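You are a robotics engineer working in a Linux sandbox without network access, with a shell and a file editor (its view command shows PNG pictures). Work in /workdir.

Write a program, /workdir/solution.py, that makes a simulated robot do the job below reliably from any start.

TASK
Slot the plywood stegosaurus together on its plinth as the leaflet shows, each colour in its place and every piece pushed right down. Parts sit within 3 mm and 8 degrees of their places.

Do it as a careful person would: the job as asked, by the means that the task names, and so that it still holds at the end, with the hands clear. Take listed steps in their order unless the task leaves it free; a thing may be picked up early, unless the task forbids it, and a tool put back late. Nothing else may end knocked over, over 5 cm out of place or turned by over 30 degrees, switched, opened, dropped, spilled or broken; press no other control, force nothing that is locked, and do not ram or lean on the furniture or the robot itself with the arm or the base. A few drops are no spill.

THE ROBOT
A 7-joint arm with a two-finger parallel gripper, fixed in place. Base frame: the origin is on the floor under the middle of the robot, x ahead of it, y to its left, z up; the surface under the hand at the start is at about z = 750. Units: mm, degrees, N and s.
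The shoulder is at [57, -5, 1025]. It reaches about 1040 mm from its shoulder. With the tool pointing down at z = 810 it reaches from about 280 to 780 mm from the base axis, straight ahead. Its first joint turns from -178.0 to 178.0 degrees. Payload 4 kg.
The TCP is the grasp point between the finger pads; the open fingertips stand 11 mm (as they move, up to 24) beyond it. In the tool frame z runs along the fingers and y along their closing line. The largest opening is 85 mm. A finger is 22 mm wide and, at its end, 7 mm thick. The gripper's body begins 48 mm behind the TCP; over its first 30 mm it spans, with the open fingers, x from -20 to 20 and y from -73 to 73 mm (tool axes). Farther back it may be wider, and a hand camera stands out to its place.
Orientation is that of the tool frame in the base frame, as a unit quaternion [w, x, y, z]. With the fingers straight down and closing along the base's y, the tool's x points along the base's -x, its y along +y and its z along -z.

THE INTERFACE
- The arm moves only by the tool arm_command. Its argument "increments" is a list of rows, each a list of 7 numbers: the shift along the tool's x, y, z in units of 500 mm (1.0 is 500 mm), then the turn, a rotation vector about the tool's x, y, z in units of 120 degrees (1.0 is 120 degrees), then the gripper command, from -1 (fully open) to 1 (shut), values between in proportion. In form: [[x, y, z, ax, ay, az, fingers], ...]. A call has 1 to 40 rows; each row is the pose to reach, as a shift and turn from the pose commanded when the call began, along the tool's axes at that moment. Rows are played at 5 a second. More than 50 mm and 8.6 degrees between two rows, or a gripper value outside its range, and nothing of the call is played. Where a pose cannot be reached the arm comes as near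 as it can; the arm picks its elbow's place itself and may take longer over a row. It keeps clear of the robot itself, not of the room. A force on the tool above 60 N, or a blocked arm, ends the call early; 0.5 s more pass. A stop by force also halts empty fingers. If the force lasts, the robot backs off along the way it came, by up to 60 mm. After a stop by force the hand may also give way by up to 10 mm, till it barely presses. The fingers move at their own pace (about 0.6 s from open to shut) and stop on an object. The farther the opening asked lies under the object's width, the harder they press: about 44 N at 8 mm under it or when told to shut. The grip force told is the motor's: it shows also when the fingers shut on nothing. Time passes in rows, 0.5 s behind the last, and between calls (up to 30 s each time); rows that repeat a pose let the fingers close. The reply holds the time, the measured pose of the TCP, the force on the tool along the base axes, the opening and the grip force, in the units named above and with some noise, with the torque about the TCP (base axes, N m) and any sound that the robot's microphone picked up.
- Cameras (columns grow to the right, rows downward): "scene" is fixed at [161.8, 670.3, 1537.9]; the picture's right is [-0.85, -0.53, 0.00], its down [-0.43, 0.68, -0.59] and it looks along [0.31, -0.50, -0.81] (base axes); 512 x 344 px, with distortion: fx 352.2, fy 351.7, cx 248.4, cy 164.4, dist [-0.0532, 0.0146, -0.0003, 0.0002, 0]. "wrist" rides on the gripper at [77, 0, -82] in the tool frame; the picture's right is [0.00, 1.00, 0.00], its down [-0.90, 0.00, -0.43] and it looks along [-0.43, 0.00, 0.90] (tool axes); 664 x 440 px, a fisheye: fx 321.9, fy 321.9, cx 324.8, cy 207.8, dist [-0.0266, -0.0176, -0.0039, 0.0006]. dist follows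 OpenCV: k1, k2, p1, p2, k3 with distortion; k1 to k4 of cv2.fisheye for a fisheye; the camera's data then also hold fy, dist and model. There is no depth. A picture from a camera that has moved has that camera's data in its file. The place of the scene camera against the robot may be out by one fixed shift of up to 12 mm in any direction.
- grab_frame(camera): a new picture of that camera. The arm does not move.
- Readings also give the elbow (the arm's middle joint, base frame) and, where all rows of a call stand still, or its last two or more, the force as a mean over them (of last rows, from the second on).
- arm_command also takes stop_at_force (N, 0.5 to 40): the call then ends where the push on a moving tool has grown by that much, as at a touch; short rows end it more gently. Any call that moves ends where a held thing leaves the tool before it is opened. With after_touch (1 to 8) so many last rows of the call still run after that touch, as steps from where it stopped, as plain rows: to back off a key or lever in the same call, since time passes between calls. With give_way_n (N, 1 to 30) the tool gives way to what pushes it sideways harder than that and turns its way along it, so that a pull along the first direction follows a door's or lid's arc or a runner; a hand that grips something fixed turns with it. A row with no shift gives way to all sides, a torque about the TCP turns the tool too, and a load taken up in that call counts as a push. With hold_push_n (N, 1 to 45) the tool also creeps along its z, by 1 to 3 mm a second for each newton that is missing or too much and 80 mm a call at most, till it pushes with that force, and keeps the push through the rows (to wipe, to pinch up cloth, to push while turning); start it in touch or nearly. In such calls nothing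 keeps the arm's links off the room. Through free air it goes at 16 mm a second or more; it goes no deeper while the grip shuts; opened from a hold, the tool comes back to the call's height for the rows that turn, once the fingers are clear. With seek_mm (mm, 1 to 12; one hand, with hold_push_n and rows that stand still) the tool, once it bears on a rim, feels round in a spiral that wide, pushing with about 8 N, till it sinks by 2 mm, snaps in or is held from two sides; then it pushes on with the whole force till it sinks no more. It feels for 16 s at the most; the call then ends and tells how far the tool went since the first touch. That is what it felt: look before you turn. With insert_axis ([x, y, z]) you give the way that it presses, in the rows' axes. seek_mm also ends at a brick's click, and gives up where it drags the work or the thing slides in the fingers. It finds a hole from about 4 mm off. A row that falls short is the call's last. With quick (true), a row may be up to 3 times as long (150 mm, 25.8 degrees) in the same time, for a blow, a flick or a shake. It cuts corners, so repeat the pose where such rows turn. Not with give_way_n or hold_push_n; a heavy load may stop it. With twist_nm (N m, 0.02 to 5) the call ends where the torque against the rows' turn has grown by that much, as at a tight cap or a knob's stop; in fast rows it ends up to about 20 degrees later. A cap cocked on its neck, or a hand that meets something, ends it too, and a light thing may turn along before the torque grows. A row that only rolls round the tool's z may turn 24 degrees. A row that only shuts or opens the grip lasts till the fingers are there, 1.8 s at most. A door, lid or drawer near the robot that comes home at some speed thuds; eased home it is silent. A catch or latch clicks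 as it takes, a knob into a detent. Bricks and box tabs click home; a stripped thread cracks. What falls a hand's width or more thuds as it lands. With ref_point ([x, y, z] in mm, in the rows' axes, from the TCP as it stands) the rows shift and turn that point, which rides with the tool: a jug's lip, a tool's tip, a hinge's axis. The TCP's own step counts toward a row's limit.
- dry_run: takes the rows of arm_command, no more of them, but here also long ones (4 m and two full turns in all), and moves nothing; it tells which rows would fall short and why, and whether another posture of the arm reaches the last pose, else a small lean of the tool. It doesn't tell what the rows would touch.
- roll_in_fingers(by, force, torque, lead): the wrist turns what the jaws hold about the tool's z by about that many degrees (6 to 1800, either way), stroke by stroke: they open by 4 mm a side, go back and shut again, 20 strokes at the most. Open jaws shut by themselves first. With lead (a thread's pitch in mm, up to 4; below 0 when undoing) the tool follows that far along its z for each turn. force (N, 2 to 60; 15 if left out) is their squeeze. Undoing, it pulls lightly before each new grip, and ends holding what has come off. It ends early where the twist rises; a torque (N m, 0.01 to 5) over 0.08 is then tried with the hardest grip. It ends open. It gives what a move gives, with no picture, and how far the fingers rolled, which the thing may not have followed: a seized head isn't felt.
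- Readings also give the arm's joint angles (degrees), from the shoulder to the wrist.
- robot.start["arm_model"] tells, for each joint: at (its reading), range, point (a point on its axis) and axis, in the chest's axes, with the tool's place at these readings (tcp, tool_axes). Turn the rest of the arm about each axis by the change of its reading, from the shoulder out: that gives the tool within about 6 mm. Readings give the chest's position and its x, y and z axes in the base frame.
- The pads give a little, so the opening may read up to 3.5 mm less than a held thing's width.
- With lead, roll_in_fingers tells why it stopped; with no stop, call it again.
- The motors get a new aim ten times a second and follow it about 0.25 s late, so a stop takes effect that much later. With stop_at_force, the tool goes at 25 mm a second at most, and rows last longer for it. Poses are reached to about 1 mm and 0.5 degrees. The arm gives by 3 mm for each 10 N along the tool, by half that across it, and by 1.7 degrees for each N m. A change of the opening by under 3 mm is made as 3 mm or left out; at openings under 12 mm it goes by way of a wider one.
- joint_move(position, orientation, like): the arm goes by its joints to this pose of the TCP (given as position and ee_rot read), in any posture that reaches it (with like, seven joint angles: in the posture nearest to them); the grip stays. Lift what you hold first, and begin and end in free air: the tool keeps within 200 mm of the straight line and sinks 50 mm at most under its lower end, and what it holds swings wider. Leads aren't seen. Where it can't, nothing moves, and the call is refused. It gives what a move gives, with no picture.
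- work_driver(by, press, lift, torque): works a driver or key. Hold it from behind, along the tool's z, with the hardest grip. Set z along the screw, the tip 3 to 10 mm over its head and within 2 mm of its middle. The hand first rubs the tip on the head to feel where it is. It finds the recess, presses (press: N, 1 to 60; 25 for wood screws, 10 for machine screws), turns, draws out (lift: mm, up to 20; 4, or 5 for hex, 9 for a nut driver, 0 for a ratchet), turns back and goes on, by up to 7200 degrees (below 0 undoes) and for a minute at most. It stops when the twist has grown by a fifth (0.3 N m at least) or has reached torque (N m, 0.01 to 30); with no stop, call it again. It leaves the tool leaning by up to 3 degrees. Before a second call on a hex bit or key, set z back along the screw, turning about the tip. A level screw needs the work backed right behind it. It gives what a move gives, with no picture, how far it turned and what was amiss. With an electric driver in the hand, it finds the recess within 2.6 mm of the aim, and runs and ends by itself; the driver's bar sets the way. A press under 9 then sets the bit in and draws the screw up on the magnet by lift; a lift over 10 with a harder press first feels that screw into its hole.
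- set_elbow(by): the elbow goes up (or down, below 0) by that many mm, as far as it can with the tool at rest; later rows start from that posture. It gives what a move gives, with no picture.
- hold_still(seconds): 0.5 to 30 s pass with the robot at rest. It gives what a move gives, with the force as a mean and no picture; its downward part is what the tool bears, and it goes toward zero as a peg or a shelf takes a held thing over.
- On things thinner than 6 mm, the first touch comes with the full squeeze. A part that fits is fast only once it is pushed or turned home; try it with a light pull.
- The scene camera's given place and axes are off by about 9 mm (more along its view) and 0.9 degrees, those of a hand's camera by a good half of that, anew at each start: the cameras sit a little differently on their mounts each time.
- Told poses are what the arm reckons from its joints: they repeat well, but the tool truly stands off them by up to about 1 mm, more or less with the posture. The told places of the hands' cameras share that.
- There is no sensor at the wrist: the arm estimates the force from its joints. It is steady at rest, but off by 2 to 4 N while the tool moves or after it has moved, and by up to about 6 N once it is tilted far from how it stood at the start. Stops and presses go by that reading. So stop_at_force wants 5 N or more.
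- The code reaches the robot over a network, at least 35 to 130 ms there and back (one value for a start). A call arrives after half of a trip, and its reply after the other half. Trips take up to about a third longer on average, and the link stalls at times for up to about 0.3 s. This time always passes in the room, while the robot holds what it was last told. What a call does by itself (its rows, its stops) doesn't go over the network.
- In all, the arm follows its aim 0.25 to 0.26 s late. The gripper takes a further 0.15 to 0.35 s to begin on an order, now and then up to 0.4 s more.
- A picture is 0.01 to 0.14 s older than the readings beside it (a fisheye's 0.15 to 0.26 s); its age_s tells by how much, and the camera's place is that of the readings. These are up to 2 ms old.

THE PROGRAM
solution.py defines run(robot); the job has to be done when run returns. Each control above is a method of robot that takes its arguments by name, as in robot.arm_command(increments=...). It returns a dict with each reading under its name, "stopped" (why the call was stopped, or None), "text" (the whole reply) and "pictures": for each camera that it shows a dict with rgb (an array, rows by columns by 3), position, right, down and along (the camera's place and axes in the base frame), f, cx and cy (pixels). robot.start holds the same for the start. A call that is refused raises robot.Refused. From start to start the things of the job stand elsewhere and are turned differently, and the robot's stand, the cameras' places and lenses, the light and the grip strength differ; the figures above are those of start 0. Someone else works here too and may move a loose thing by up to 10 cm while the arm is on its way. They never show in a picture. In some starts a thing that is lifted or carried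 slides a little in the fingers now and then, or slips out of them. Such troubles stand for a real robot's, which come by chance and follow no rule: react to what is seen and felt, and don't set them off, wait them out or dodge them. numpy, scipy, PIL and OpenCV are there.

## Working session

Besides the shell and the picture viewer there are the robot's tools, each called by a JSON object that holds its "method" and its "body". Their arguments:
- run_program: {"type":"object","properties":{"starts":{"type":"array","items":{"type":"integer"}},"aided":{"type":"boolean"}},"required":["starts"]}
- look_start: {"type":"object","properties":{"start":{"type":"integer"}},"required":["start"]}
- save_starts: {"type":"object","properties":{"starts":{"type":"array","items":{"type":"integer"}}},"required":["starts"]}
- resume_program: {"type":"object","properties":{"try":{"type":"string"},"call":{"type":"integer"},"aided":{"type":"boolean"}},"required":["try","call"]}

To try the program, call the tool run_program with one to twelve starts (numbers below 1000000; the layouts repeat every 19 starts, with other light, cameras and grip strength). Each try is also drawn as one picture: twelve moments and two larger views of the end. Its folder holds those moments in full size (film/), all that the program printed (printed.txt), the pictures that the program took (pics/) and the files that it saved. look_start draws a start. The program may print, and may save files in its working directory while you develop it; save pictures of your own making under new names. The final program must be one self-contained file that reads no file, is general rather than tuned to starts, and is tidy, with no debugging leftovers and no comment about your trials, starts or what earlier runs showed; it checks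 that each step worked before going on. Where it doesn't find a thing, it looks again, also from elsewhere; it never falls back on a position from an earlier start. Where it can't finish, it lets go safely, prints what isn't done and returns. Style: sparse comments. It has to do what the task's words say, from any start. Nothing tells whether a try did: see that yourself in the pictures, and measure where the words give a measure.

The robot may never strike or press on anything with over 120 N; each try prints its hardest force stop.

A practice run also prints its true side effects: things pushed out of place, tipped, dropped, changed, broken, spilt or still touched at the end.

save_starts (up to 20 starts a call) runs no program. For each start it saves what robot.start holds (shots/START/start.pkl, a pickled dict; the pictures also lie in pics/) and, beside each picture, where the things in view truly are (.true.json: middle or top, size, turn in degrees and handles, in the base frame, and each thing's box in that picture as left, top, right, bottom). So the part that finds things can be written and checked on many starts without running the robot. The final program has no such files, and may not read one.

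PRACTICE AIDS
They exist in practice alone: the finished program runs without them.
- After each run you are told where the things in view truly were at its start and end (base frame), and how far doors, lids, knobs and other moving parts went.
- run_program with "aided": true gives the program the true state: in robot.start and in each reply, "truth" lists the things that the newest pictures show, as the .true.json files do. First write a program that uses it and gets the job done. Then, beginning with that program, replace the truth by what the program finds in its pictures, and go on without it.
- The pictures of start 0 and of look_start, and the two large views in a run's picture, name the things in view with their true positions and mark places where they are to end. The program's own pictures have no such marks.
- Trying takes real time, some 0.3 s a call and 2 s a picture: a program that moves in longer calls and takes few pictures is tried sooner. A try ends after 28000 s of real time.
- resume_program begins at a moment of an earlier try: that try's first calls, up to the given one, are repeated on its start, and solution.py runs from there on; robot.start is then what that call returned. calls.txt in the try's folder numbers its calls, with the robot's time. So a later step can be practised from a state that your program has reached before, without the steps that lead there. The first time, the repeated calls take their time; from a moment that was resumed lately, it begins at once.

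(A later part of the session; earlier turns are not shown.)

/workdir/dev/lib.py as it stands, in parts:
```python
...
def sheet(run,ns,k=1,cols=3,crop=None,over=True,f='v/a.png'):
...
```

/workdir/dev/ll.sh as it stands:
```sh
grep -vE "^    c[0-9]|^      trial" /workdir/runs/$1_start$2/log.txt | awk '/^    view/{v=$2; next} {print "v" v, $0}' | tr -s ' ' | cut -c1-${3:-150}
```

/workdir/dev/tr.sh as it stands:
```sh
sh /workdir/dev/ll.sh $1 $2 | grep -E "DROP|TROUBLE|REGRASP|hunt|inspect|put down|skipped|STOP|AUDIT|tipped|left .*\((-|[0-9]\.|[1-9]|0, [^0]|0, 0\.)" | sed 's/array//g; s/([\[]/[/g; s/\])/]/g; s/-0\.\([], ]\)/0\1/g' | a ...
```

{"method": "run_program", "body": {"starts": [133,142,144,146,145,136,139,140], "aided": true}}

```text
start 133: the program ran to its end; ended at 1356 s after 754 calls; force stops 0; side effects: none; picture: runs/025_start133/film.png
truly, at the start (base frame, mm): leg piece middle [480.0, 435.0, 795.0], turned 0.0 degrees; leg piece middle [480.0, 490.0, 795.0], turned 0.0 degrees; dinosaur body middle [625.0, 242.0, 785.0], turned -90.0 degrees; rib piece middle [480.0, 0.0, 787.0], turned 0.0 degrees; rib piece middle [580.0, 55.0, 791.0], turned 0.0 degrees; rib piece middle [480.0, -55.0, 791.0], turned 0.0 degrees; rib piece middle [480.0, 55.0, 787.0], turned 0.0 degrees; back plate middle [480.0, 545.0, 780.0], turned 0.0 degrees; back plate middle [580.0, 460.0, 785.0], turned -90.0 degrees; back plate middle [580.0, -20.0, 785.0], turned -90.0 degrees; back plate middle [580.0, 540.0, 780.0], turned -90.0 degrees; dinosaur head middle [385.0, 537.0, 772.0], turned -29.0 degrees; tail piece middle [475.0, 110.0, 786.0], turned 0.0 degrees; dinosaur plinth middle [520.0, 245.0, 768.0], turned -90.0 degrees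; dinosaur board middle [480.0, 245.0, 760.0], turned -90.0 degrees; dinosaur leaflet middle [802.0, 199.0, 883.0], turned -93.0 degrees
truly, at the end (base frame, mm): leg piece middle [520.0, 205.0, 801.0], turned 0.0 degrees; leg piece middle [521.0, 285.0, 801.0], turned -180.0 degrees; dinosaur body middle [520.0, 232.0, 835.0], turned -90.0 degrees; rib piece middle [520.0, 305.0, 855.0], turned 180.0 degrees; rib piece middle [520.0, 265.0, 859.0], turned 0.0 degrees; rib piece middle [520.0, 225.0, 859.0], turned 180.0 degrees; rib piece middle [520.0, 185.0, 855.0], turned 0.0 degrees; back plate middle [520.0, 186.0, 884.0], turned -90.0 degrees; back plate middle [520.0, 265.0, 897.0], turned -90.0 degrees; back plate middle [520.0, 226.0, 897.0], turned -90.0 degrees; back plate middle [520.0, 305.0, 884.0], turned -90.0 degrees; dinosaur head middle [521.0, 390.0, 845.0], turned -90.0 degrees; tail piece middle [520.0, 114.0, 850.0], turned 0.0 degrees; dinosaur board middle [480.0, 245.0, 760.0], turned -90.0 degrees; dinosaur plinth middle [520.0, 245.0, 768.0], turned -90.0 degrees
truly, parts that move: mosaic drawer slides from 0 (shut) to 115 (open) mm: -0 at the start, -0 to -0 on the way, -0 at the end
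front legs: dropped for practice
yellow rib: dropped for practice
red rib: dropped for practice
all pieces are seated

start 142: the program ran to its end; ended at 975 s after 566 calls; force stops 0; side effects: none; picture: runs/025_start142/film.png
truly, at the start (base frame, mm): leg piece middle [530.0, 435.0, 795.0], turned 0.0 degrees; leg piece middle [530.0, 490.0, 795.0], turned 0.0 degrees; dinosaur body middle [675.0, 242.0, 785.0], turned -90.0 degrees; rib piece middle [530.0, 0.0, 787.0], turned 0.0 degrees; rib piece middle [630.0, 55.0, 791.0], turned 0.0 degrees; rib piece middle [530.0, -55.0, 791.0], turned 0.0 degrees; rib piece middle [530.0, 55.0, 787.0], turned 0.0 degrees; back plate middle [530.0, 545.0, 780.0], turned 0.0 degrees; back plate middle [630.0, 460.0, 785.0], turned -90.0 degrees; back plate middle [630.0, -20.0, 785.0], turned -90.0 degrees; back plate middle [630.0, 540.0, 780.0], turned -90.0 degrees; dinosaur head middle [475.0, 151.0, 772.0], turned 85.0 degrees; tail piece middle [525.0, 110.0, 786.0], turned 0.0 degrees
truly, at the end (base frame, mm): leg piece middle [570.0, 205.0, 801.0], turned 0.0 degrees; leg piece middle [570.0, 285.0, 801.0], turned 0.0 degrees; dinosaur body middle [570.0, 232.0, 835.0], turned -90.0 degrees; rib piece middle [570.0, 305.0, 855.0], turned 0.0 degrees; rib piece middle [570.0, 265.0, 859.0], turned 0.0 degrees; rib piece middle [570.0, 225.0, 859.0], turned 0.0 degrees; rib piece middle [570.0, 185.0, 855.0], turned 0.0 degrees; back plate middle [570.0, 185.0, 884.0], turned -90.0 degrees; back plate middle [571.0, 265.0, 897.0], turned -90.0 degrees; back plate middle [570.0, 225.0, 897.0], turned -90.0 degrees; back plate middle [571.0, 305.0, 884.0], turned -90.0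 degrees; dinosaur head middle [570.0, 391.0, 844.0], turned -90.0 degrees; tail piece middle [569.0, 114.0, 850.0], turned 0.0 degrees; dinosaur board middle [530.0, 245.0, 760.0], turned -90.0 degrees; dinosaur plinth middle [570.0, 245.0, 768.0], turned -90.0 degrees
orange rib: dropped for practice
red rib: dropped for practice
back pink plate: dropped for practice
all pieces are seated

start 144: the program ran to its end; ended at 1404 s after 814 calls; force stops 0; side effects: none; picture: runs/025_start144/film.png
truly, at the start (base frame, mm): leg piece middle [580.0, 335.0, 795.0], turned 0.0 degrees; leg piece middle [580.0, 390.0, 795.0], turned 0.0 degrees; dinosaur body middle [725.0, 142.0, 785.0], turned -90.0 degrees; rib piece middle [580.0, -100.0, 787.0], turned 0.0 degrees; rib piece middle [680.0, -45.0, 791.0], turned 0.0 degrees; rib piece middle [580.0, -155.0, 791.0], turned 0.0 degrees; rib piece middle [580.0, -45.0, 787.0], turned 0.0 degrees; back plate middle [580.0, 445.0, 780.0], turned 0.0 degrees; back plate middle [680.0, 360.0, 785.0], turned -90.0 degrees; back plate middle [680.0, -120.0, 785.0], turned -90.0 degrees; back plate middle [680.0, 440.0, 780.0], turned -90.0 degrees; dinosaur head middle [573.0, 308.0, 772.0], turned 176.0 degrees; tail piece middle [575.0, 10.0, 786.0], turned 0.0 degrees
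truly, at the end (base frame, mm): leg piece middle [620.0, 105.0, 801.0], turned 0.0 degrees; leg piece middle [620.0, 185.0, 801.0], turned 0.0 degrees; dinosaur body middle [620.0, 132.0, 835.0], turned -90.0 degrees; rib piece middle [620.0, 205.0, 855.0], turned 0.0 degrees; rib piece middle [620.0, 165.0, 859.0], turned 0.0 degrees; rib piece middle [620.0, 125.0, 859.0], turned 0.0 degrees; rib piece middle [620.0, 86.0, 855.0], turned 0.0 degrees; back plate middle [620.0, 86.0, 884.0], turned 90.0 degrees; back plate middle [620.0, 166.0, 897.0], turned 90.0 degrees; back plate middle [620.0, 125.0, 897.0], turned -90.0 degrees; back plate middle [620.0, 205.0, 884.0], turned -90.0 degrees; dinosaur head middle [620.0, 291.0, 844.0], turned -90.0 degrees; tail piece middle [619.0, 14.0, 850.0], turned 0.0 degrees; dinosaur board middle [580.0, 145.0, 760.0], turned -90.0 degrees; dinosaur plinth middle [620.0, 145.0, 768.0], turned -90.0 degrees
front blue plate: dropped for practice
back pink plate: dropped for practice
head: dropped for practice
all pieces are seated

start 146: the program ran to its end; ended at 840 s after 427 calls; force stops 0; side effects: none; picture: runs/025_start146/film.png
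truly, at the start (base frame, mm): leg piece middle [530.0, 335.0, 795.0], turned 0.0 degrees; leg piece middle [530.0, 390.0, 795.0], turned 0.0 degrees; dinosaur body middle [675.0, 142.0, 785.0], turned -90.0 degrees; rib piece middle [530.0, -100.0, 787.0], turned 0.0 degrees; rib piece middle [630.0, -45.0, 791.0], turned 0.0 degrees; rib piece middle [530.0, -155.0, 791.0], turned 0.0 degrees; rib piece middle [530.0, -45.0, 787.0], turned 0.0 degrees; back plate middle [530.0, 445.0, 780.0], turned 0.0 degrees; back plate middle [630.0, 360.0, 785.0], turned -90.0 degrees; back plate middle [630.0, -120.0, 785.0], turned -90.0 degrees; back plate middle [630.0, 440.0, 780.0], turned -90.0 degrees; dinosaur head middle [592.0, 310.0, 772.0], turned -179.0 degrees; tail piece middle [525.0, 10.0, 786.0], turned 0.0 degrees; dinosaur plinth middle [570.0, 145.0, 768.0], turned -90.0 degrees; dinosaur board middle [530.0, 145.0, 760.0], turned -90.0 degrees
truly, at the end (base frame, mm): leg piece middle [571.0, 105.0, 801.0], turned 0.0 degrees; leg piece middle [571.0, 185.0, 801.0], turned 0.0 degrees; dinosaur body middle [571.0, 132.0, 835.0], turned -90.0 degrees; rib piece middle [570.0, 205.0, 855.0], turned 1.0 degrees; rib piece middle [571.0, 165.0, 859.0], turned 0.0 degrees; rib piece middle [571.0, 125.0, 859.0], turned 1.0 degrees; rib piece middle [527.0, 47.0, 773.0], turned 93.0 degrees; back plate middle [530.0, 445.0, 780.0], turned 0.0 degrees; back plate middle [630.0, 360.0, 785.0], turned -90.0 degrees; back plate middle [630.0, -120.0, 785.0], turned -90.0 degrees; back plate middle [630.0, 440.0, 780.0], turned -90.0 degrees; dinosaur head middle [592.0, 310.0, 772.0], turned -179.0 degrees; tail piece middle [525.0, 10.0, 786.0], turned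 0.0 degrees; dinosaur plinth middle [570.0, 145.0, 768.0], turned -90.0 degrees; dinosaur board middle [530.0, 145.0, 760.0], turned -90.0 degrees; dinosaur leaflet middle [848.0, 128.0, 883.0], turned -81.0 degrees
front legs: dropped for practice
purple rib: dropped for practice
purple rib: can't get hold of the purple rib
purple rib: can't get hold of the purple rib
purple rib: can't get hold of the purple rib
purple rib: can't get hold of the purple rib
purple rib: can't get hold of the purple rib
stopping: gave up on the purple rib
not done: purple rib, front pink plate, front blue plate, back blue plate, back pink plate, tail, head

start 145: the program ran to its end; ended at 2149 s after 1139 calls; force stops 0; side effects: none; picture: runs/025_start145/film.png
truly, at the start (base frame, mm): leg piece middle [530.0, 535.0, 795.0], turned 0.0 degrees; leg piece middle [530.0, 590.0, 795.0], turned 0.0 degrees; dinosaur body middle [675.0, 342.0, 785.0], turned -90.0 degrees; rib piece middle [530.0, 100.0, 787.0], turned 0.0 degrees; rib piece middle [630.0, 155.0, 791.0], turned 0.0 degrees; rib piece middle [530.0, 45.0, 791.0], turned 0.0 degrees; rib piece middle [530.0, 155.0, 787.0], turned 0.0 degrees; back plate middle [530.0, 645.0, 780.0], turned 0.0 degrees; back plate middle [630.0, 560.0, 785.0], turned -90.0 degrees; back plate middle [630.0, 80.0, 785.0], turned -90.0 degrees; back plate middle [630.0, 640.0, 780.0], turned -90.0 degrees; dinosaur head middle [426.0, 414.0, 772.0], turned 39.0 degrees; tail piece middle [525.0, 210.0, 786.0], turned 0.0 degrees; dinosaur board middle [530.0, 345.0, 760.0], turned -90.0 degrees; dinosaur plinth middle [570.0, 345.0, 768.0], turned -90.0 degrees
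truly, at the end (base frame, mm): leg piece middle [571.0, 305.0, 801.0], turned 0.0 degrees; leg piece middle [570.0, 385.0, 801.0], turned 0.0 degrees; dinosaur body middle [571.0, 332.0, 835.0], turned -90.0 degrees; rib piece middle [571.0, 405.0, 855.0], turned 1.0 degrees; rib piece middle [571.0, 365.0, 859.0], turned 0.0 degrees; rib piece middle [571.0, 325.0, 859.0], turned 0.0 degrees; rib piece middle [572.0, 285.0, 855.0], turned 0.0 degrees; back plate middle [530.0, 645.0, 780.0], turned 0.0 degrees; back plate middle [571.0, 365.0, 897.0], turned -89.0 degrees; back plate middle [406.0, 291.0, 775.0], turned 119.0 degrees; back plate middle [570.0, 405.0, 884.0], turned -90.0 degrees; dinosaur head middle [426.0, 414.0, 772.0], turned 39.0 degrees; tail piece middle [525.0, 210.0, 786.0], turned 0.0 degrees; dinosaur board middle [530.0, 345.0, 760.0], turned -90.0 degrees; dinosaur plinth middle [571.0, 345.0, 768.0], turned -90.0 degrees
yellow rib: dropped for practice
back blue plate: dropped for practice
back blue plate: can't get hold of the back blue plate
back blue plate: can't get hold of the back blue plate
back blue plate: can't get hold of the back blue plate
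back blue plate: can't get hold of the back blue plate
back blue plate: can't get hold of the back blue plate
stopping: gave up on the back blue plate
not done: back blue plate, back pink plate, tail, head

start 136: the program ran to its end; ended at 1685 s after 932 calls; force stops 0; side effects: none; picture: runs/025_start136/film.png
truly, at the start (base frame, mm): leg piece middle [480.0, 435.0, 795.0], turned 0.0 degrees; leg piece middle [480.0, 490.0, 795.0], turned 0.0 degrees; dinosaur body middle [625.0, 242.0, 785.0], turned -90.0 degrees; rib piece middle [480.0, 0.0, 787.0], turned 0.0 degrees; rib piece middle [580.0, 55.0, 791.0], turned 0.0 degrees; rib piece middle [480.0, -55.0, 791.0], turned 0.0 degrees; rib piece middle [480.0, 55.0, 787.0], turned 0.0 degrees; back plate middle [480.0, 545.0, 780.0], turned 0.0 degrees; back plate middle [580.0, 460.0, 785.0], turned -90.0 degrees; back plate middle [580.0, -20.0, 785.0], turned -90.0 degrees; back plate middle [580.0, 540.0, 780.0], turned -90.0 degrees; dinosaur head middle [403.0, 508.0, 772.0], turned 17.0 degrees; tail piece middle [475.0, 110.0, 786.0], turned 0.0 degrees; dinosaur plinth middle [520.0, 245.0, 768.0], turned -90.0 degrees; dinosaur board middle [480.0, 245.0, 760.0], turned -90.0 degrees; dinosaur leaflet middle [786.0, 219.0, 883.0], turned -94.0 degrees
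truly, at the end (base frame, mm): leg piece middle [521.0, 205.0, 801.0], turned 0.0 degrees; leg piece middle [521.0, 285.0, 801.0], turned 0.0 degrees; dinosaur body middle [520.0, 232.0, 835.0], turned -90.0 degrees; rib piece middle [520.0, 305.0, 855.0], turned 0.0 degrees; rib piece middle [520.0, 265.0, 859.0], turned 0.0 degrees; rib piece middle [521.0, 225.0, 859.0], turned 0.0 degrees; rib piece middle [521.0, 185.0, 855.0], turned -180.0 degrees; back plate middle [521.0, 185.0, 884.0], turned -90.0 degrees; back plate middle [520.0, 265.0, 897.0], turned -90.0 degrees; back plate middle [521.0, 225.0, 897.0], turned -90.0 degrees; back plate middle [520.0, 305.0, 884.0], turned -90.0 degrees; dinosaur head middle [403.0, 508.0, 772.0], turned 17.0 degrees; tail piece middle [465.0, 128.0, 773.0], turned 6.0 degrees
truly, parts that move: mosaic drawer slides from 0 (shut) to 115 (open) mm: -0 at the start, -0 to -0 on the way, -0 at the end; coins drawer slides from 0 (shut) to 115 (open) mm: -0 at the start, -0 to -0 on the way, -0 at the end
orange rib: dropped for practice
purple rib: dropped for practice
tail: dropped for practice
tail: the tail is not where it was
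tail: the tail is not where it was
tail: nothing in the fingers
tail: nothing in the fingers
tail: nothing in the fingers
stopping: gave up on the tail
not done: tail, head

start 139: the program ran to its end; ended at 1150 s after 676 calls; force stops 0; side effects: none; picture: runs/025_start139/film.png
truly, at the start (base frame, mm): leg piece middle [530.0, 485.0, 795.0], turned 0.0 degrees; leg piece middle [530.0, 540.0, 795.0], turned 0.0 degrees; dinosaur body middle [675.0, 292.0, 785.0], turned -90.0 degrees; rib piece middle [530.0, 50.0, 787.0], turned 0.0 degrees; rib piece middle [630.0, 105.0, 791.0], turned 0.0 degrees; rib piece middle [530.0, -5.0, 791.0], turned 0.0 degrees; rib piece middle [530.0, 105.0, 787.0], turned 0.0 degrees; back plate middle [530.0, 595.0, 780.0], turned 0.0 degrees; back plate middle [630.0, 510.0, 785.0], turned -90.0 degrees; back plate middle [630.0, 30.0, 785.0], turned -90.0 degrees; back plate middle [630.0, 590.0, 780.0], turned -90.0 degrees; dinosaur head middle [476.0, 225.0, 772.0], turned 96.0 degrees; tail piece middle [525.0, 160.0, 786.0], turned 0.0 degrees; dinosaur board middle [530.0, 295.0, 760.0], turned -90.0 degrees; dinosaur plinth middle [570.0, 295.0, 768.0], turned -90.0 degrees
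truly, at the end (base frame, mm): leg piece middle [570.0, 255.0, 801.0], turned 0.0 degrees; leg piece middle [570.0, 335.0, 801.0], turned 0.0 degrees; dinosaur body middle [570.0, 283.0, 835.0], turned -90.0 degrees; rib piece middle [570.0, 355.0, 855.0], turned 0.0 degrees; rib piece middle [570.0, 316.0, 859.0], turned 0.0 degrees; rib piece middle [571.0, 276.0, 859.0], turned 0.0 degrees; rib piece middle [571.0, 236.0, 855.0], turned 0.0 degrees; back plate middle [570.0, 236.0, 884.0], turned 90.0 degrees; back plate middle [570.0, 316.0, 897.0], turned -90.0 degrees; back plate middle [570.0, 276.0, 897.0], turned -90.0 degrees; back plate middle [570.0, 355.0, 884.0], turned -90.0 degrees; dinosaur head middle [570.0, 442.0, 844.0], turned -90.0 degrees; tail piece middle [571.0, 165.0, 850.0], turned 0.0 degrees; dinosaur board middle [530.0, 295.0, 760.0], turned -90.0 degrees; dinosaur plinth middle [570.0, 295.0, 768.0], turned -90.0 degrees
back legs: dropped for practice
purple rib: dropped for practice
tail: dropped for practice
all pieces are seated

start 140: the program ran to its end; ended at 1457 s after 825 calls; force stops 0; side effects: none; picture: runs/025_start140/film.png
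truly, at the start (base frame, mm): leg piece middle [530.0, 485.0, 795.0], turned 0.0 degrees; leg piece middle [530.0, 540.0, 795.0], turned 0.0 degrees; dinosaur body middle [675.0, 292.0, 785.0], turned -90.0 degrees; rib piece middle [530.0, 50.0, 787.0], turned 0.0 degrees; rib piece middle [630.0, 105.0, 791.0], turned 0.0 degrees; rib piece middle [530.0, -5.0, 791.0], turned 0.0 degrees; rib piece middle [530.0, 105.0, 787.0], turned 0.0 degrees; back plate middle [530.0, 595.0, 780.0], turned 0.0 degrees; back plate middle [630.0, 510.0, 785.0], turned -90.0 degrees; back plate middle [630.0, 30.0, 785.0], turned -90.0 degrees; back plate middle [630.0, 590.0, 780.0], turned -90.0 degrees; dinosaur head middle [484.0, 221.0, 772.0], turned 72.0 degrees; tail piece middle [525.0, 160.0, 786.0], turned 0.0 degrees; dinosaur board middle [530.0, 295.0, 760.0], turned -90.0 degrees; dinosaur plinth middle [570.0, 295.0, 768.0], turned -90.0 degrees
truly, at the end (base frame, mm): leg piece middle [570.0, 255.0, 801.0], turned 0.0 degrees; leg piece middle [571.0, 335.0, 801.0], turned -180.0 degrees; dinosaur body middle [570.0, 282.0, 835.0], turned -90.0 degrees; rib piece middle [571.0, 355.0, 855.0], turned 0.0 degrees; rib piece middle [571.0, 315.0, 859.0], turned 0.0 degrees; rib piece middle [571.0, 275.0, 859.0], turned 0.0 degrees; rib piece middle [571.0, 235.0, 855.0], turned 0.0 degrees; back plate middle [571.0, 235.0, 884.0], turned 90.0 degrees; back plate middle [571.0, 315.0, 897.0], turned -90.0 degrees; back plate middle [571.0, 275.0, 897.0], turned -90.0 degrees; back plate middle [571.0, 355.0, 884.0], turned -90.0 degrees; dinosaur head middle [571.0, 440.0, 845.0], turned -90.0 degrees; tail piece middle [570.0, 164.0, 850.0], turned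 -1.0 degrees; dinosaur board middle [530.0, 295.0, 760.0], turned -90.0 degrees; dinosaur plinth middle [570.0, 295.0, 768.0], turned -90.0 degrees; dinosaur leaflet middle [835.0, 325.0, 883.0], turned -92.0 degrees
front legs: dropped for practice
back legs: dropped for practice
red rib: dropped for practice
all pieces are seated
```

```bash
cd /workdir; for s in 146 145 136; do echo == $s; sh dev/tr.sh 025 $s 135 | tail -22; done; for s in 133 142 144 146 145 136 139 140; do echo -n "$s: "; grep -E "^SEAT|  left" runs/025_start$s/log.txt | awk '/^SEAT/{printf "| %s ", substr($2,1,1) substr($3,1,1)} /left/{printf "*"}'; echo; done
```

```text
== 146
v9 inspect head ([591.84, 309.9 , 771.55], [0, 0, 1.])
v11 DROP back legs 13 16 [570.5 185.6 893.6]
v11 TROUBLE front legs dropped for practice
v19 left -0.1 (0, -0.4) [-0.9 0.5 3.4]
v46 DROP purple rib 7 11 [555. 18. 935.5]
v46 TROUBLE purple rib dropped for practice
v50 hunt purple rib 200 ([527.07, 46.41, 772.7 ], [-0.49, 0.87, -0.08])
v53 inspect purple rib ([527.27, 46.42, 772.14], [-0.49, 0.87, -0.07])
v53 TROUBLE purple rib can't get hold of the purple rib
v57 hunt purple rib 200 ([527.41, 46.43, 772.43], [-0.49, 0.87, -0.06])
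v60 inspect purple rib ([527.25, 46.25, 772.36], [-0.49, 0.87, -0.07])
v60 TROUBLE purple rib can't get hold of the purple rib
v64 hunt purple rib 200 ([527.48, 46.47, 772.1 ], [-0.49, 0.87, -0.06])
v67 inspect purple rib ([527.2 , 46.21, 772.35], [-0.49, 0.87, -0.06])
v71 hunt purple rib 200 ([527.6 , 46.39, 772.37], [ 0.48, -0.87, -0.06])
v74 inspect purple rib ([527.13, 46.26, 772.34], [-0.49, 0.87, -0.07])
v78 hunt purple rib 200 ([527.32, 46.45, 771.96], [-0.49, 0.87, -0.06])
v81 inspect purple rib ([527.18, 46.45, 772.54], [ 0.49, -0.87, -0.07])
v85 hunt purple rib 200 ([527.31, 46.25, 772.21], [ 0.48, -0.87, -0.06])
v88 inspect purple rib ([527.22, 46.59, 772.45], [-0.49, 0.87, -0.06])
v88 STOP gave up on the purple rib
== 145
v154 put down [-0.16 0.11 0.26 0.21 -0.02 0.2 ] [-0.3 0. 1.3]
v157 inspect back blue plate ([405.47, 289.68, 774.79], [-0.85, 0 , -0.53])
v164 inspect back blue plate ([405.67, 289.85, 774.98], [-0.85, 0 , -0.53])
v166 put down [-0.11 -0.75 -0.16 0.25 -0.02 -0.19] [-1. -0.1 0.9]
v169 inspect back blue plate ([406.14, 290.32, 775.02], [-0.85, 0 , -0.53])
v171 put down [-0.31 0.13 -0.17 0.01 0.01 0.03] [-0.1 0.9 1.8]
v174 inspect back blue plate ([405.53, 290.08, 774.8 ], [-0.85, 0. , -0.53])
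v176 put down [-0.25 0.09 0 -0.03 0.19 0.12] [0.3 0.4 1. ]
v179 inspect back blue plate ([405.42, 290.06, 774.82], [-0.85, 0 , -0.53])
v181 put down [-0.1 0.18 0.08 -0.07 0.18 0.2 ] [-0.6 0.2 0.8]
v184 inspect back blue plate ([405.42, 289.66, 774.92], [-0.84, 0 , -0.54])
v191 inspect back blue plate ([405.49, 289.67, 775.02], [-0.85, 0 , -0.53])
v193 put down [-0.23 -0.58 0.18 0.01 -0.03 -0.31] [-0.1 0.5 3.1]
v196 inspect back blue plate ([405.89, 290.38, 774.87], [ 0.85, 0. , -0.53])
v198 put down [-0.28 0.54 0.49 0.11 -0.05 -0.12] [-0.4 0.4 1.6]
v201 inspect back blue plate ([405.28, 289.72, 774.64], [-0.85, 0. , -0.53])
v203 put down [-0.28 -0.07 -0.05 0.35 0.05 0.06] [0.7 0.2 1.1]
v206 inspect back blue plate ([405.46, 290.31, 775.08], [-0.85, 0 , -0.53])
v208 put down [-0.25 -0.33 -0.14 0.24 0.13 -0.13] [-0.1 0.4 1.8]
v211 inspect back blue plate ([405.74, 290.16, 774.75], [-0.85, 0 , -0.53])
v218 inspect back blue plate ([405.82, 290.26, 774.83], [-0.85, 0 , -0.53])
v218 STOP gave up on the back blue plate
== 136
v131 hunt tail 420 ([ 690.81, -242.71, 850.07], [ 0.03, -1. , -0.1 ])
v134 inspect tail ([ 791.45, -383.99, 776.97], [0., 0., 1.])
v134 REGRASP tail 4.9 width 54.0 to [604.63 -85.23] [0. 0. 1.] lean [30. 29.99]
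v135 TROUBLE tail the tail is not where it was
v139 hunt tail 200 None
v144 hunt tail 420 ([ 733.26, -360.13, 762. ], [ 0., 1., 0])
v147 inspect tail ([ 891.43, -410.8 , 785.89], [0, 0, 1.])
v147 REGRASP tail 5.0 width 6.0 to [604.63 -85.23] [0. 0. 1.] lean [45. 44.95]
v148 TROUBLE tail nothing in the fingers
v152 hunt tail 200 None
v157 hunt tail 420 ([ 798.65, -352.64, 753. ], [0., 1., 0.])
v160 inspect tail ([ 960.25, -383.79, 752.99], [ 0., 1., 0])
v160 REGRASP tail 14.7 width 54.0 to [631.63 -85.23] [0. 1. 0.] lean [62. 62.02]
v161 TROUBLE tail nothing in the fingers
v169 hunt tail 420 ([ 787.55, -334.19, 761.98], [ 0., 1., 0])
v172 inspect tail ([ 949.73, -398.41, 776.94], [0, 0, 1.])
v172 REGRASP tail 6.0 width 6.0 to [354.87 299.93] [0. 0. 1.] lean [62. 61.95]
v176 hunt tail 200 ([ 919.23, -407.89, 786.01], [ 0., 0, 1.])
v183 hunt tail 420 ([ 790.73, -336.46, 762.04], [0, 1., 0.])
v193 hunt tail 520 ([ 624.62, -326.94, 786.01], [0, 0, 1.])
v196 inspect tail ([325.93, 215.03, 762.04], [0., 1., 0.])
v196 STOP gave up on the tail
133: | fl | fl *| bl *| bc *| yr | yr *| or *| rr | rr *| pr *| fp *| fb *| bb *| bp *| tc *| hc *
142: | fl *| bl *| bc *| yr *| or | or *| rr | rr *| pr *| fp *| fb *| bb *| bp | bp *| tc *| hc *
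144: | fl **| bl *| bc *| yr *| or *| rr **| pr *| fp *| fb | fb *| bb *| bp | bp *| tc *| hc | hc *
146: | fl | bl **| bc *| yr *| or *| rr *| pr 
145: | fl *| bl **| bc *| yr | yr *| or *| rr *| pr *| fp *| fb *| bb 
136: | fl *| bl *| bc *| yr *| or | or *| rr *| pr | pr *| fp *| fb *| bb *| bp *| tc 
139: | fl *| bl | bl **| bc *| yr *| or *| rr *| pr | pr **| fp *| fb *| bb *| bp *| tc | tc *| hc *
140: | fl | fl **| bl | bl *| bc *| yr *| or *| rr | rr *| pr *| fp *| fb *| bb *| bp *| tc *| hc *
```

```bash
cd /workdir && sh dev/tr.sh 025 136 135 | grep -A9 "DROP tail"; grep -A400 "DROP tail" runs/025_start136/log.txt | grep -E "trial|hunt|inspect" | head -40 | tr -s ' ' | cut -c1-100; sh dev/tr.sh 025 145 135 | grep -A8 "DROP back"
```

```text
v103 DROP tail 2 7 [471.8 109.3 910.2]
v103 TROUBLE tail dropped for practice
v107 hunt tail 200 ([464.69, 127.59, 772.41], [ 0.03, 0.99, -0.12])
v110 inspect tail None
v115 hunt tail 420 ([ 709.44, -267.08, 826.55], [-0.78, -0.06, -0.62])
v118 inspect tail ([450.24, 156. , 761.92], [ 0., 1., 0])
v118 REGRASP tail 9.2 width 57.7 to [354.87 326.93] [0. 1. 0.] lean [0 0.]
v119 TROUBLE tail the tail is not where it was
v123 hunt tail 200 ([464.82, 127.98, 772.39], [-0.01, -0.99, -0.11])
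v126 inspect tail None
 trial tail 0.3 [448.91 131.7 777.06] [-0. -0. 1.]
 trial tail 0.29 [454.24 108.92 776.98] [0. 0. 1.]
 trial tail 0.32 [462.27 111.34 786.1 ] [-0. 0. 1.]
 trial tail 0.41 [455.77 133.84 762.09] [0. 1. 0.]
 trial tail 0.34 [448.39 132.26 777.06] [-0. -0. 1.]
 trial tail 0.3 [456.52 109.63 777.01] [-0. -0. 1.]
 trial tail 0.33 [461.03 109.78 785.99] [0. 0. 1.]
 trial tail 0.44 [463.4 133.43 762.01] [ 0. 1. -0.]
 trial tail 0.26 [338.2 219.59 761.93] [-0. 1. -0.]
 trial tail 0.24 [336.75 222.81 752.98] [-0. 1. -0.]
 trial tail 0.28 [349.72 253.12 776.96] [0. 0. 1.]
 trial tail 0.29 [356.58 247.28 785.94] [ 0. -0. 1.]
 trial tail 0.31 [324.1 194.6 761.9] [ 0. 1. -0.]
 trial tail 0.28 [330. 192.69 752.93] [ 0. 1. -0.]
 trial tail 0.25 [320.77 192.62 753.05] [0. 1. 0.]
 trial tail 0.32 [330.39 190.72 761.94] [ 0. 1. -0.]
 trial tail 0.35 [196.3 121.92 777. ] [0. 0. 1.]
 trial tail 0.44 [184.9 109.5 777. ] [ 0. -0. 1.]
 trial tail 0.43 [196.59 117.29 785.99] [-0. 0. 1.]
 trial tail 0.41 [191.15 105.51 786. ] [-0. -0. 1.]
 trial tail 0.34 [196.39 122.03 777. ] [ 0. -0. 1.]
 trial tail 0.33 [197.13 122.54 786.01] [ 0. -0. 1.]
 trial tail 0.41 [185.35 109.33 777. ] [0. 0. 1.]
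 trial tail 0.4 [191.67 100.3 786. ] [0. 0. 1.]
 trial tail 0.57 [ 284.05 -273.11 761.99] [ 0. 1. -0.]
 trial tail 0.57 [ 276.84 -293.8 752.99] [ 0. 1. -0.]
 trial tail 0.48 [ 289.38 -296.18 753.03] [-0. 1. 0.]
 trial tail 0.44 [ 296.17 -276.08 762.03] [-0. 1. 0.]
 trial tail 0.62 [ 578.55 -376.24 786. ] [ 0. -0. 1.]
 trial tail 0.6 [ 576.48 -351.29 786. ] [-0. 0. 1.]
 trial tail 0.63 [ 582.87 -376.8 777.01] [-0. 0. 1.]
 trial tail 0.65 [ 583.09 -376.28 777. ] [ 0. -0. 1.]
 trial tail 0.68 [ 691.95 -338.55 753.01] [-0. 1. 0.]
 trial tail 0.7 [ 684.59 -318.07 762.04] [-0. 1. 0.]
 trial tail 0.71 [ 692.57 -331.5 753.03] [-0. 1. 0.]
 trial tail 0.66 [ 687.92 -310.75 762. ] [-0. 1. 0.]
 trial tail 0.32 [332.27 227.14 759.53] [0.09 0.96 0.28]
 trial tail 0.29 [330.53 223.04 760.79] [ 0.17 -0.95 -0.26]
 trial tail 0.33 [332.11 225.24 762.62] [0.06 0.82 0.57]
 trial tail 0.26 [333.13 227.56 758.73] [-0.23 -0.97 0.08]
v76 DROP back blue plate 6 14 [625.4 151.3 920.5]
v76 TROUBLE back blue plate dropped for practice
v80 hunt back blue plate 200 ([625.39, 212.91, 774.82], [-0.85, 0. , -0.53])
v83 inspect back blue plate ([625.44, 212.89, 775.01], [-0.85, 0 , -0.53])
v83 REGRASP back blue plate 1.9 width 6.0 to [415.33 270.44] [-0.85 0 -0.53] lean [0 0]
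v85 put down [-0.09 -0.29 -0.01 0.08 -0.01 0.03] [ 0. -0.3 5.5]
v88 inspect back blue plate ([406.07, 290.24, 775.02], [-0.85, 0 , -0.53])
v88 REGRASP back blue plate 0.9 width 6.0 to [415.29 270.41] [-0.85 0 -0.53] lean [0. 0.]
v90 put down [-0.11 -0.06 -0.57 0.16 0.03 -0.03] [-0.5 0.5 1.4]
```

```bash
cd /workdir && python - <<'EOF'
from dev.lib import *
sheet('025_start136',[104,105,108,109,110,113],k=1,cols=2,over=False)
EOF
```

```text
(no output)
```

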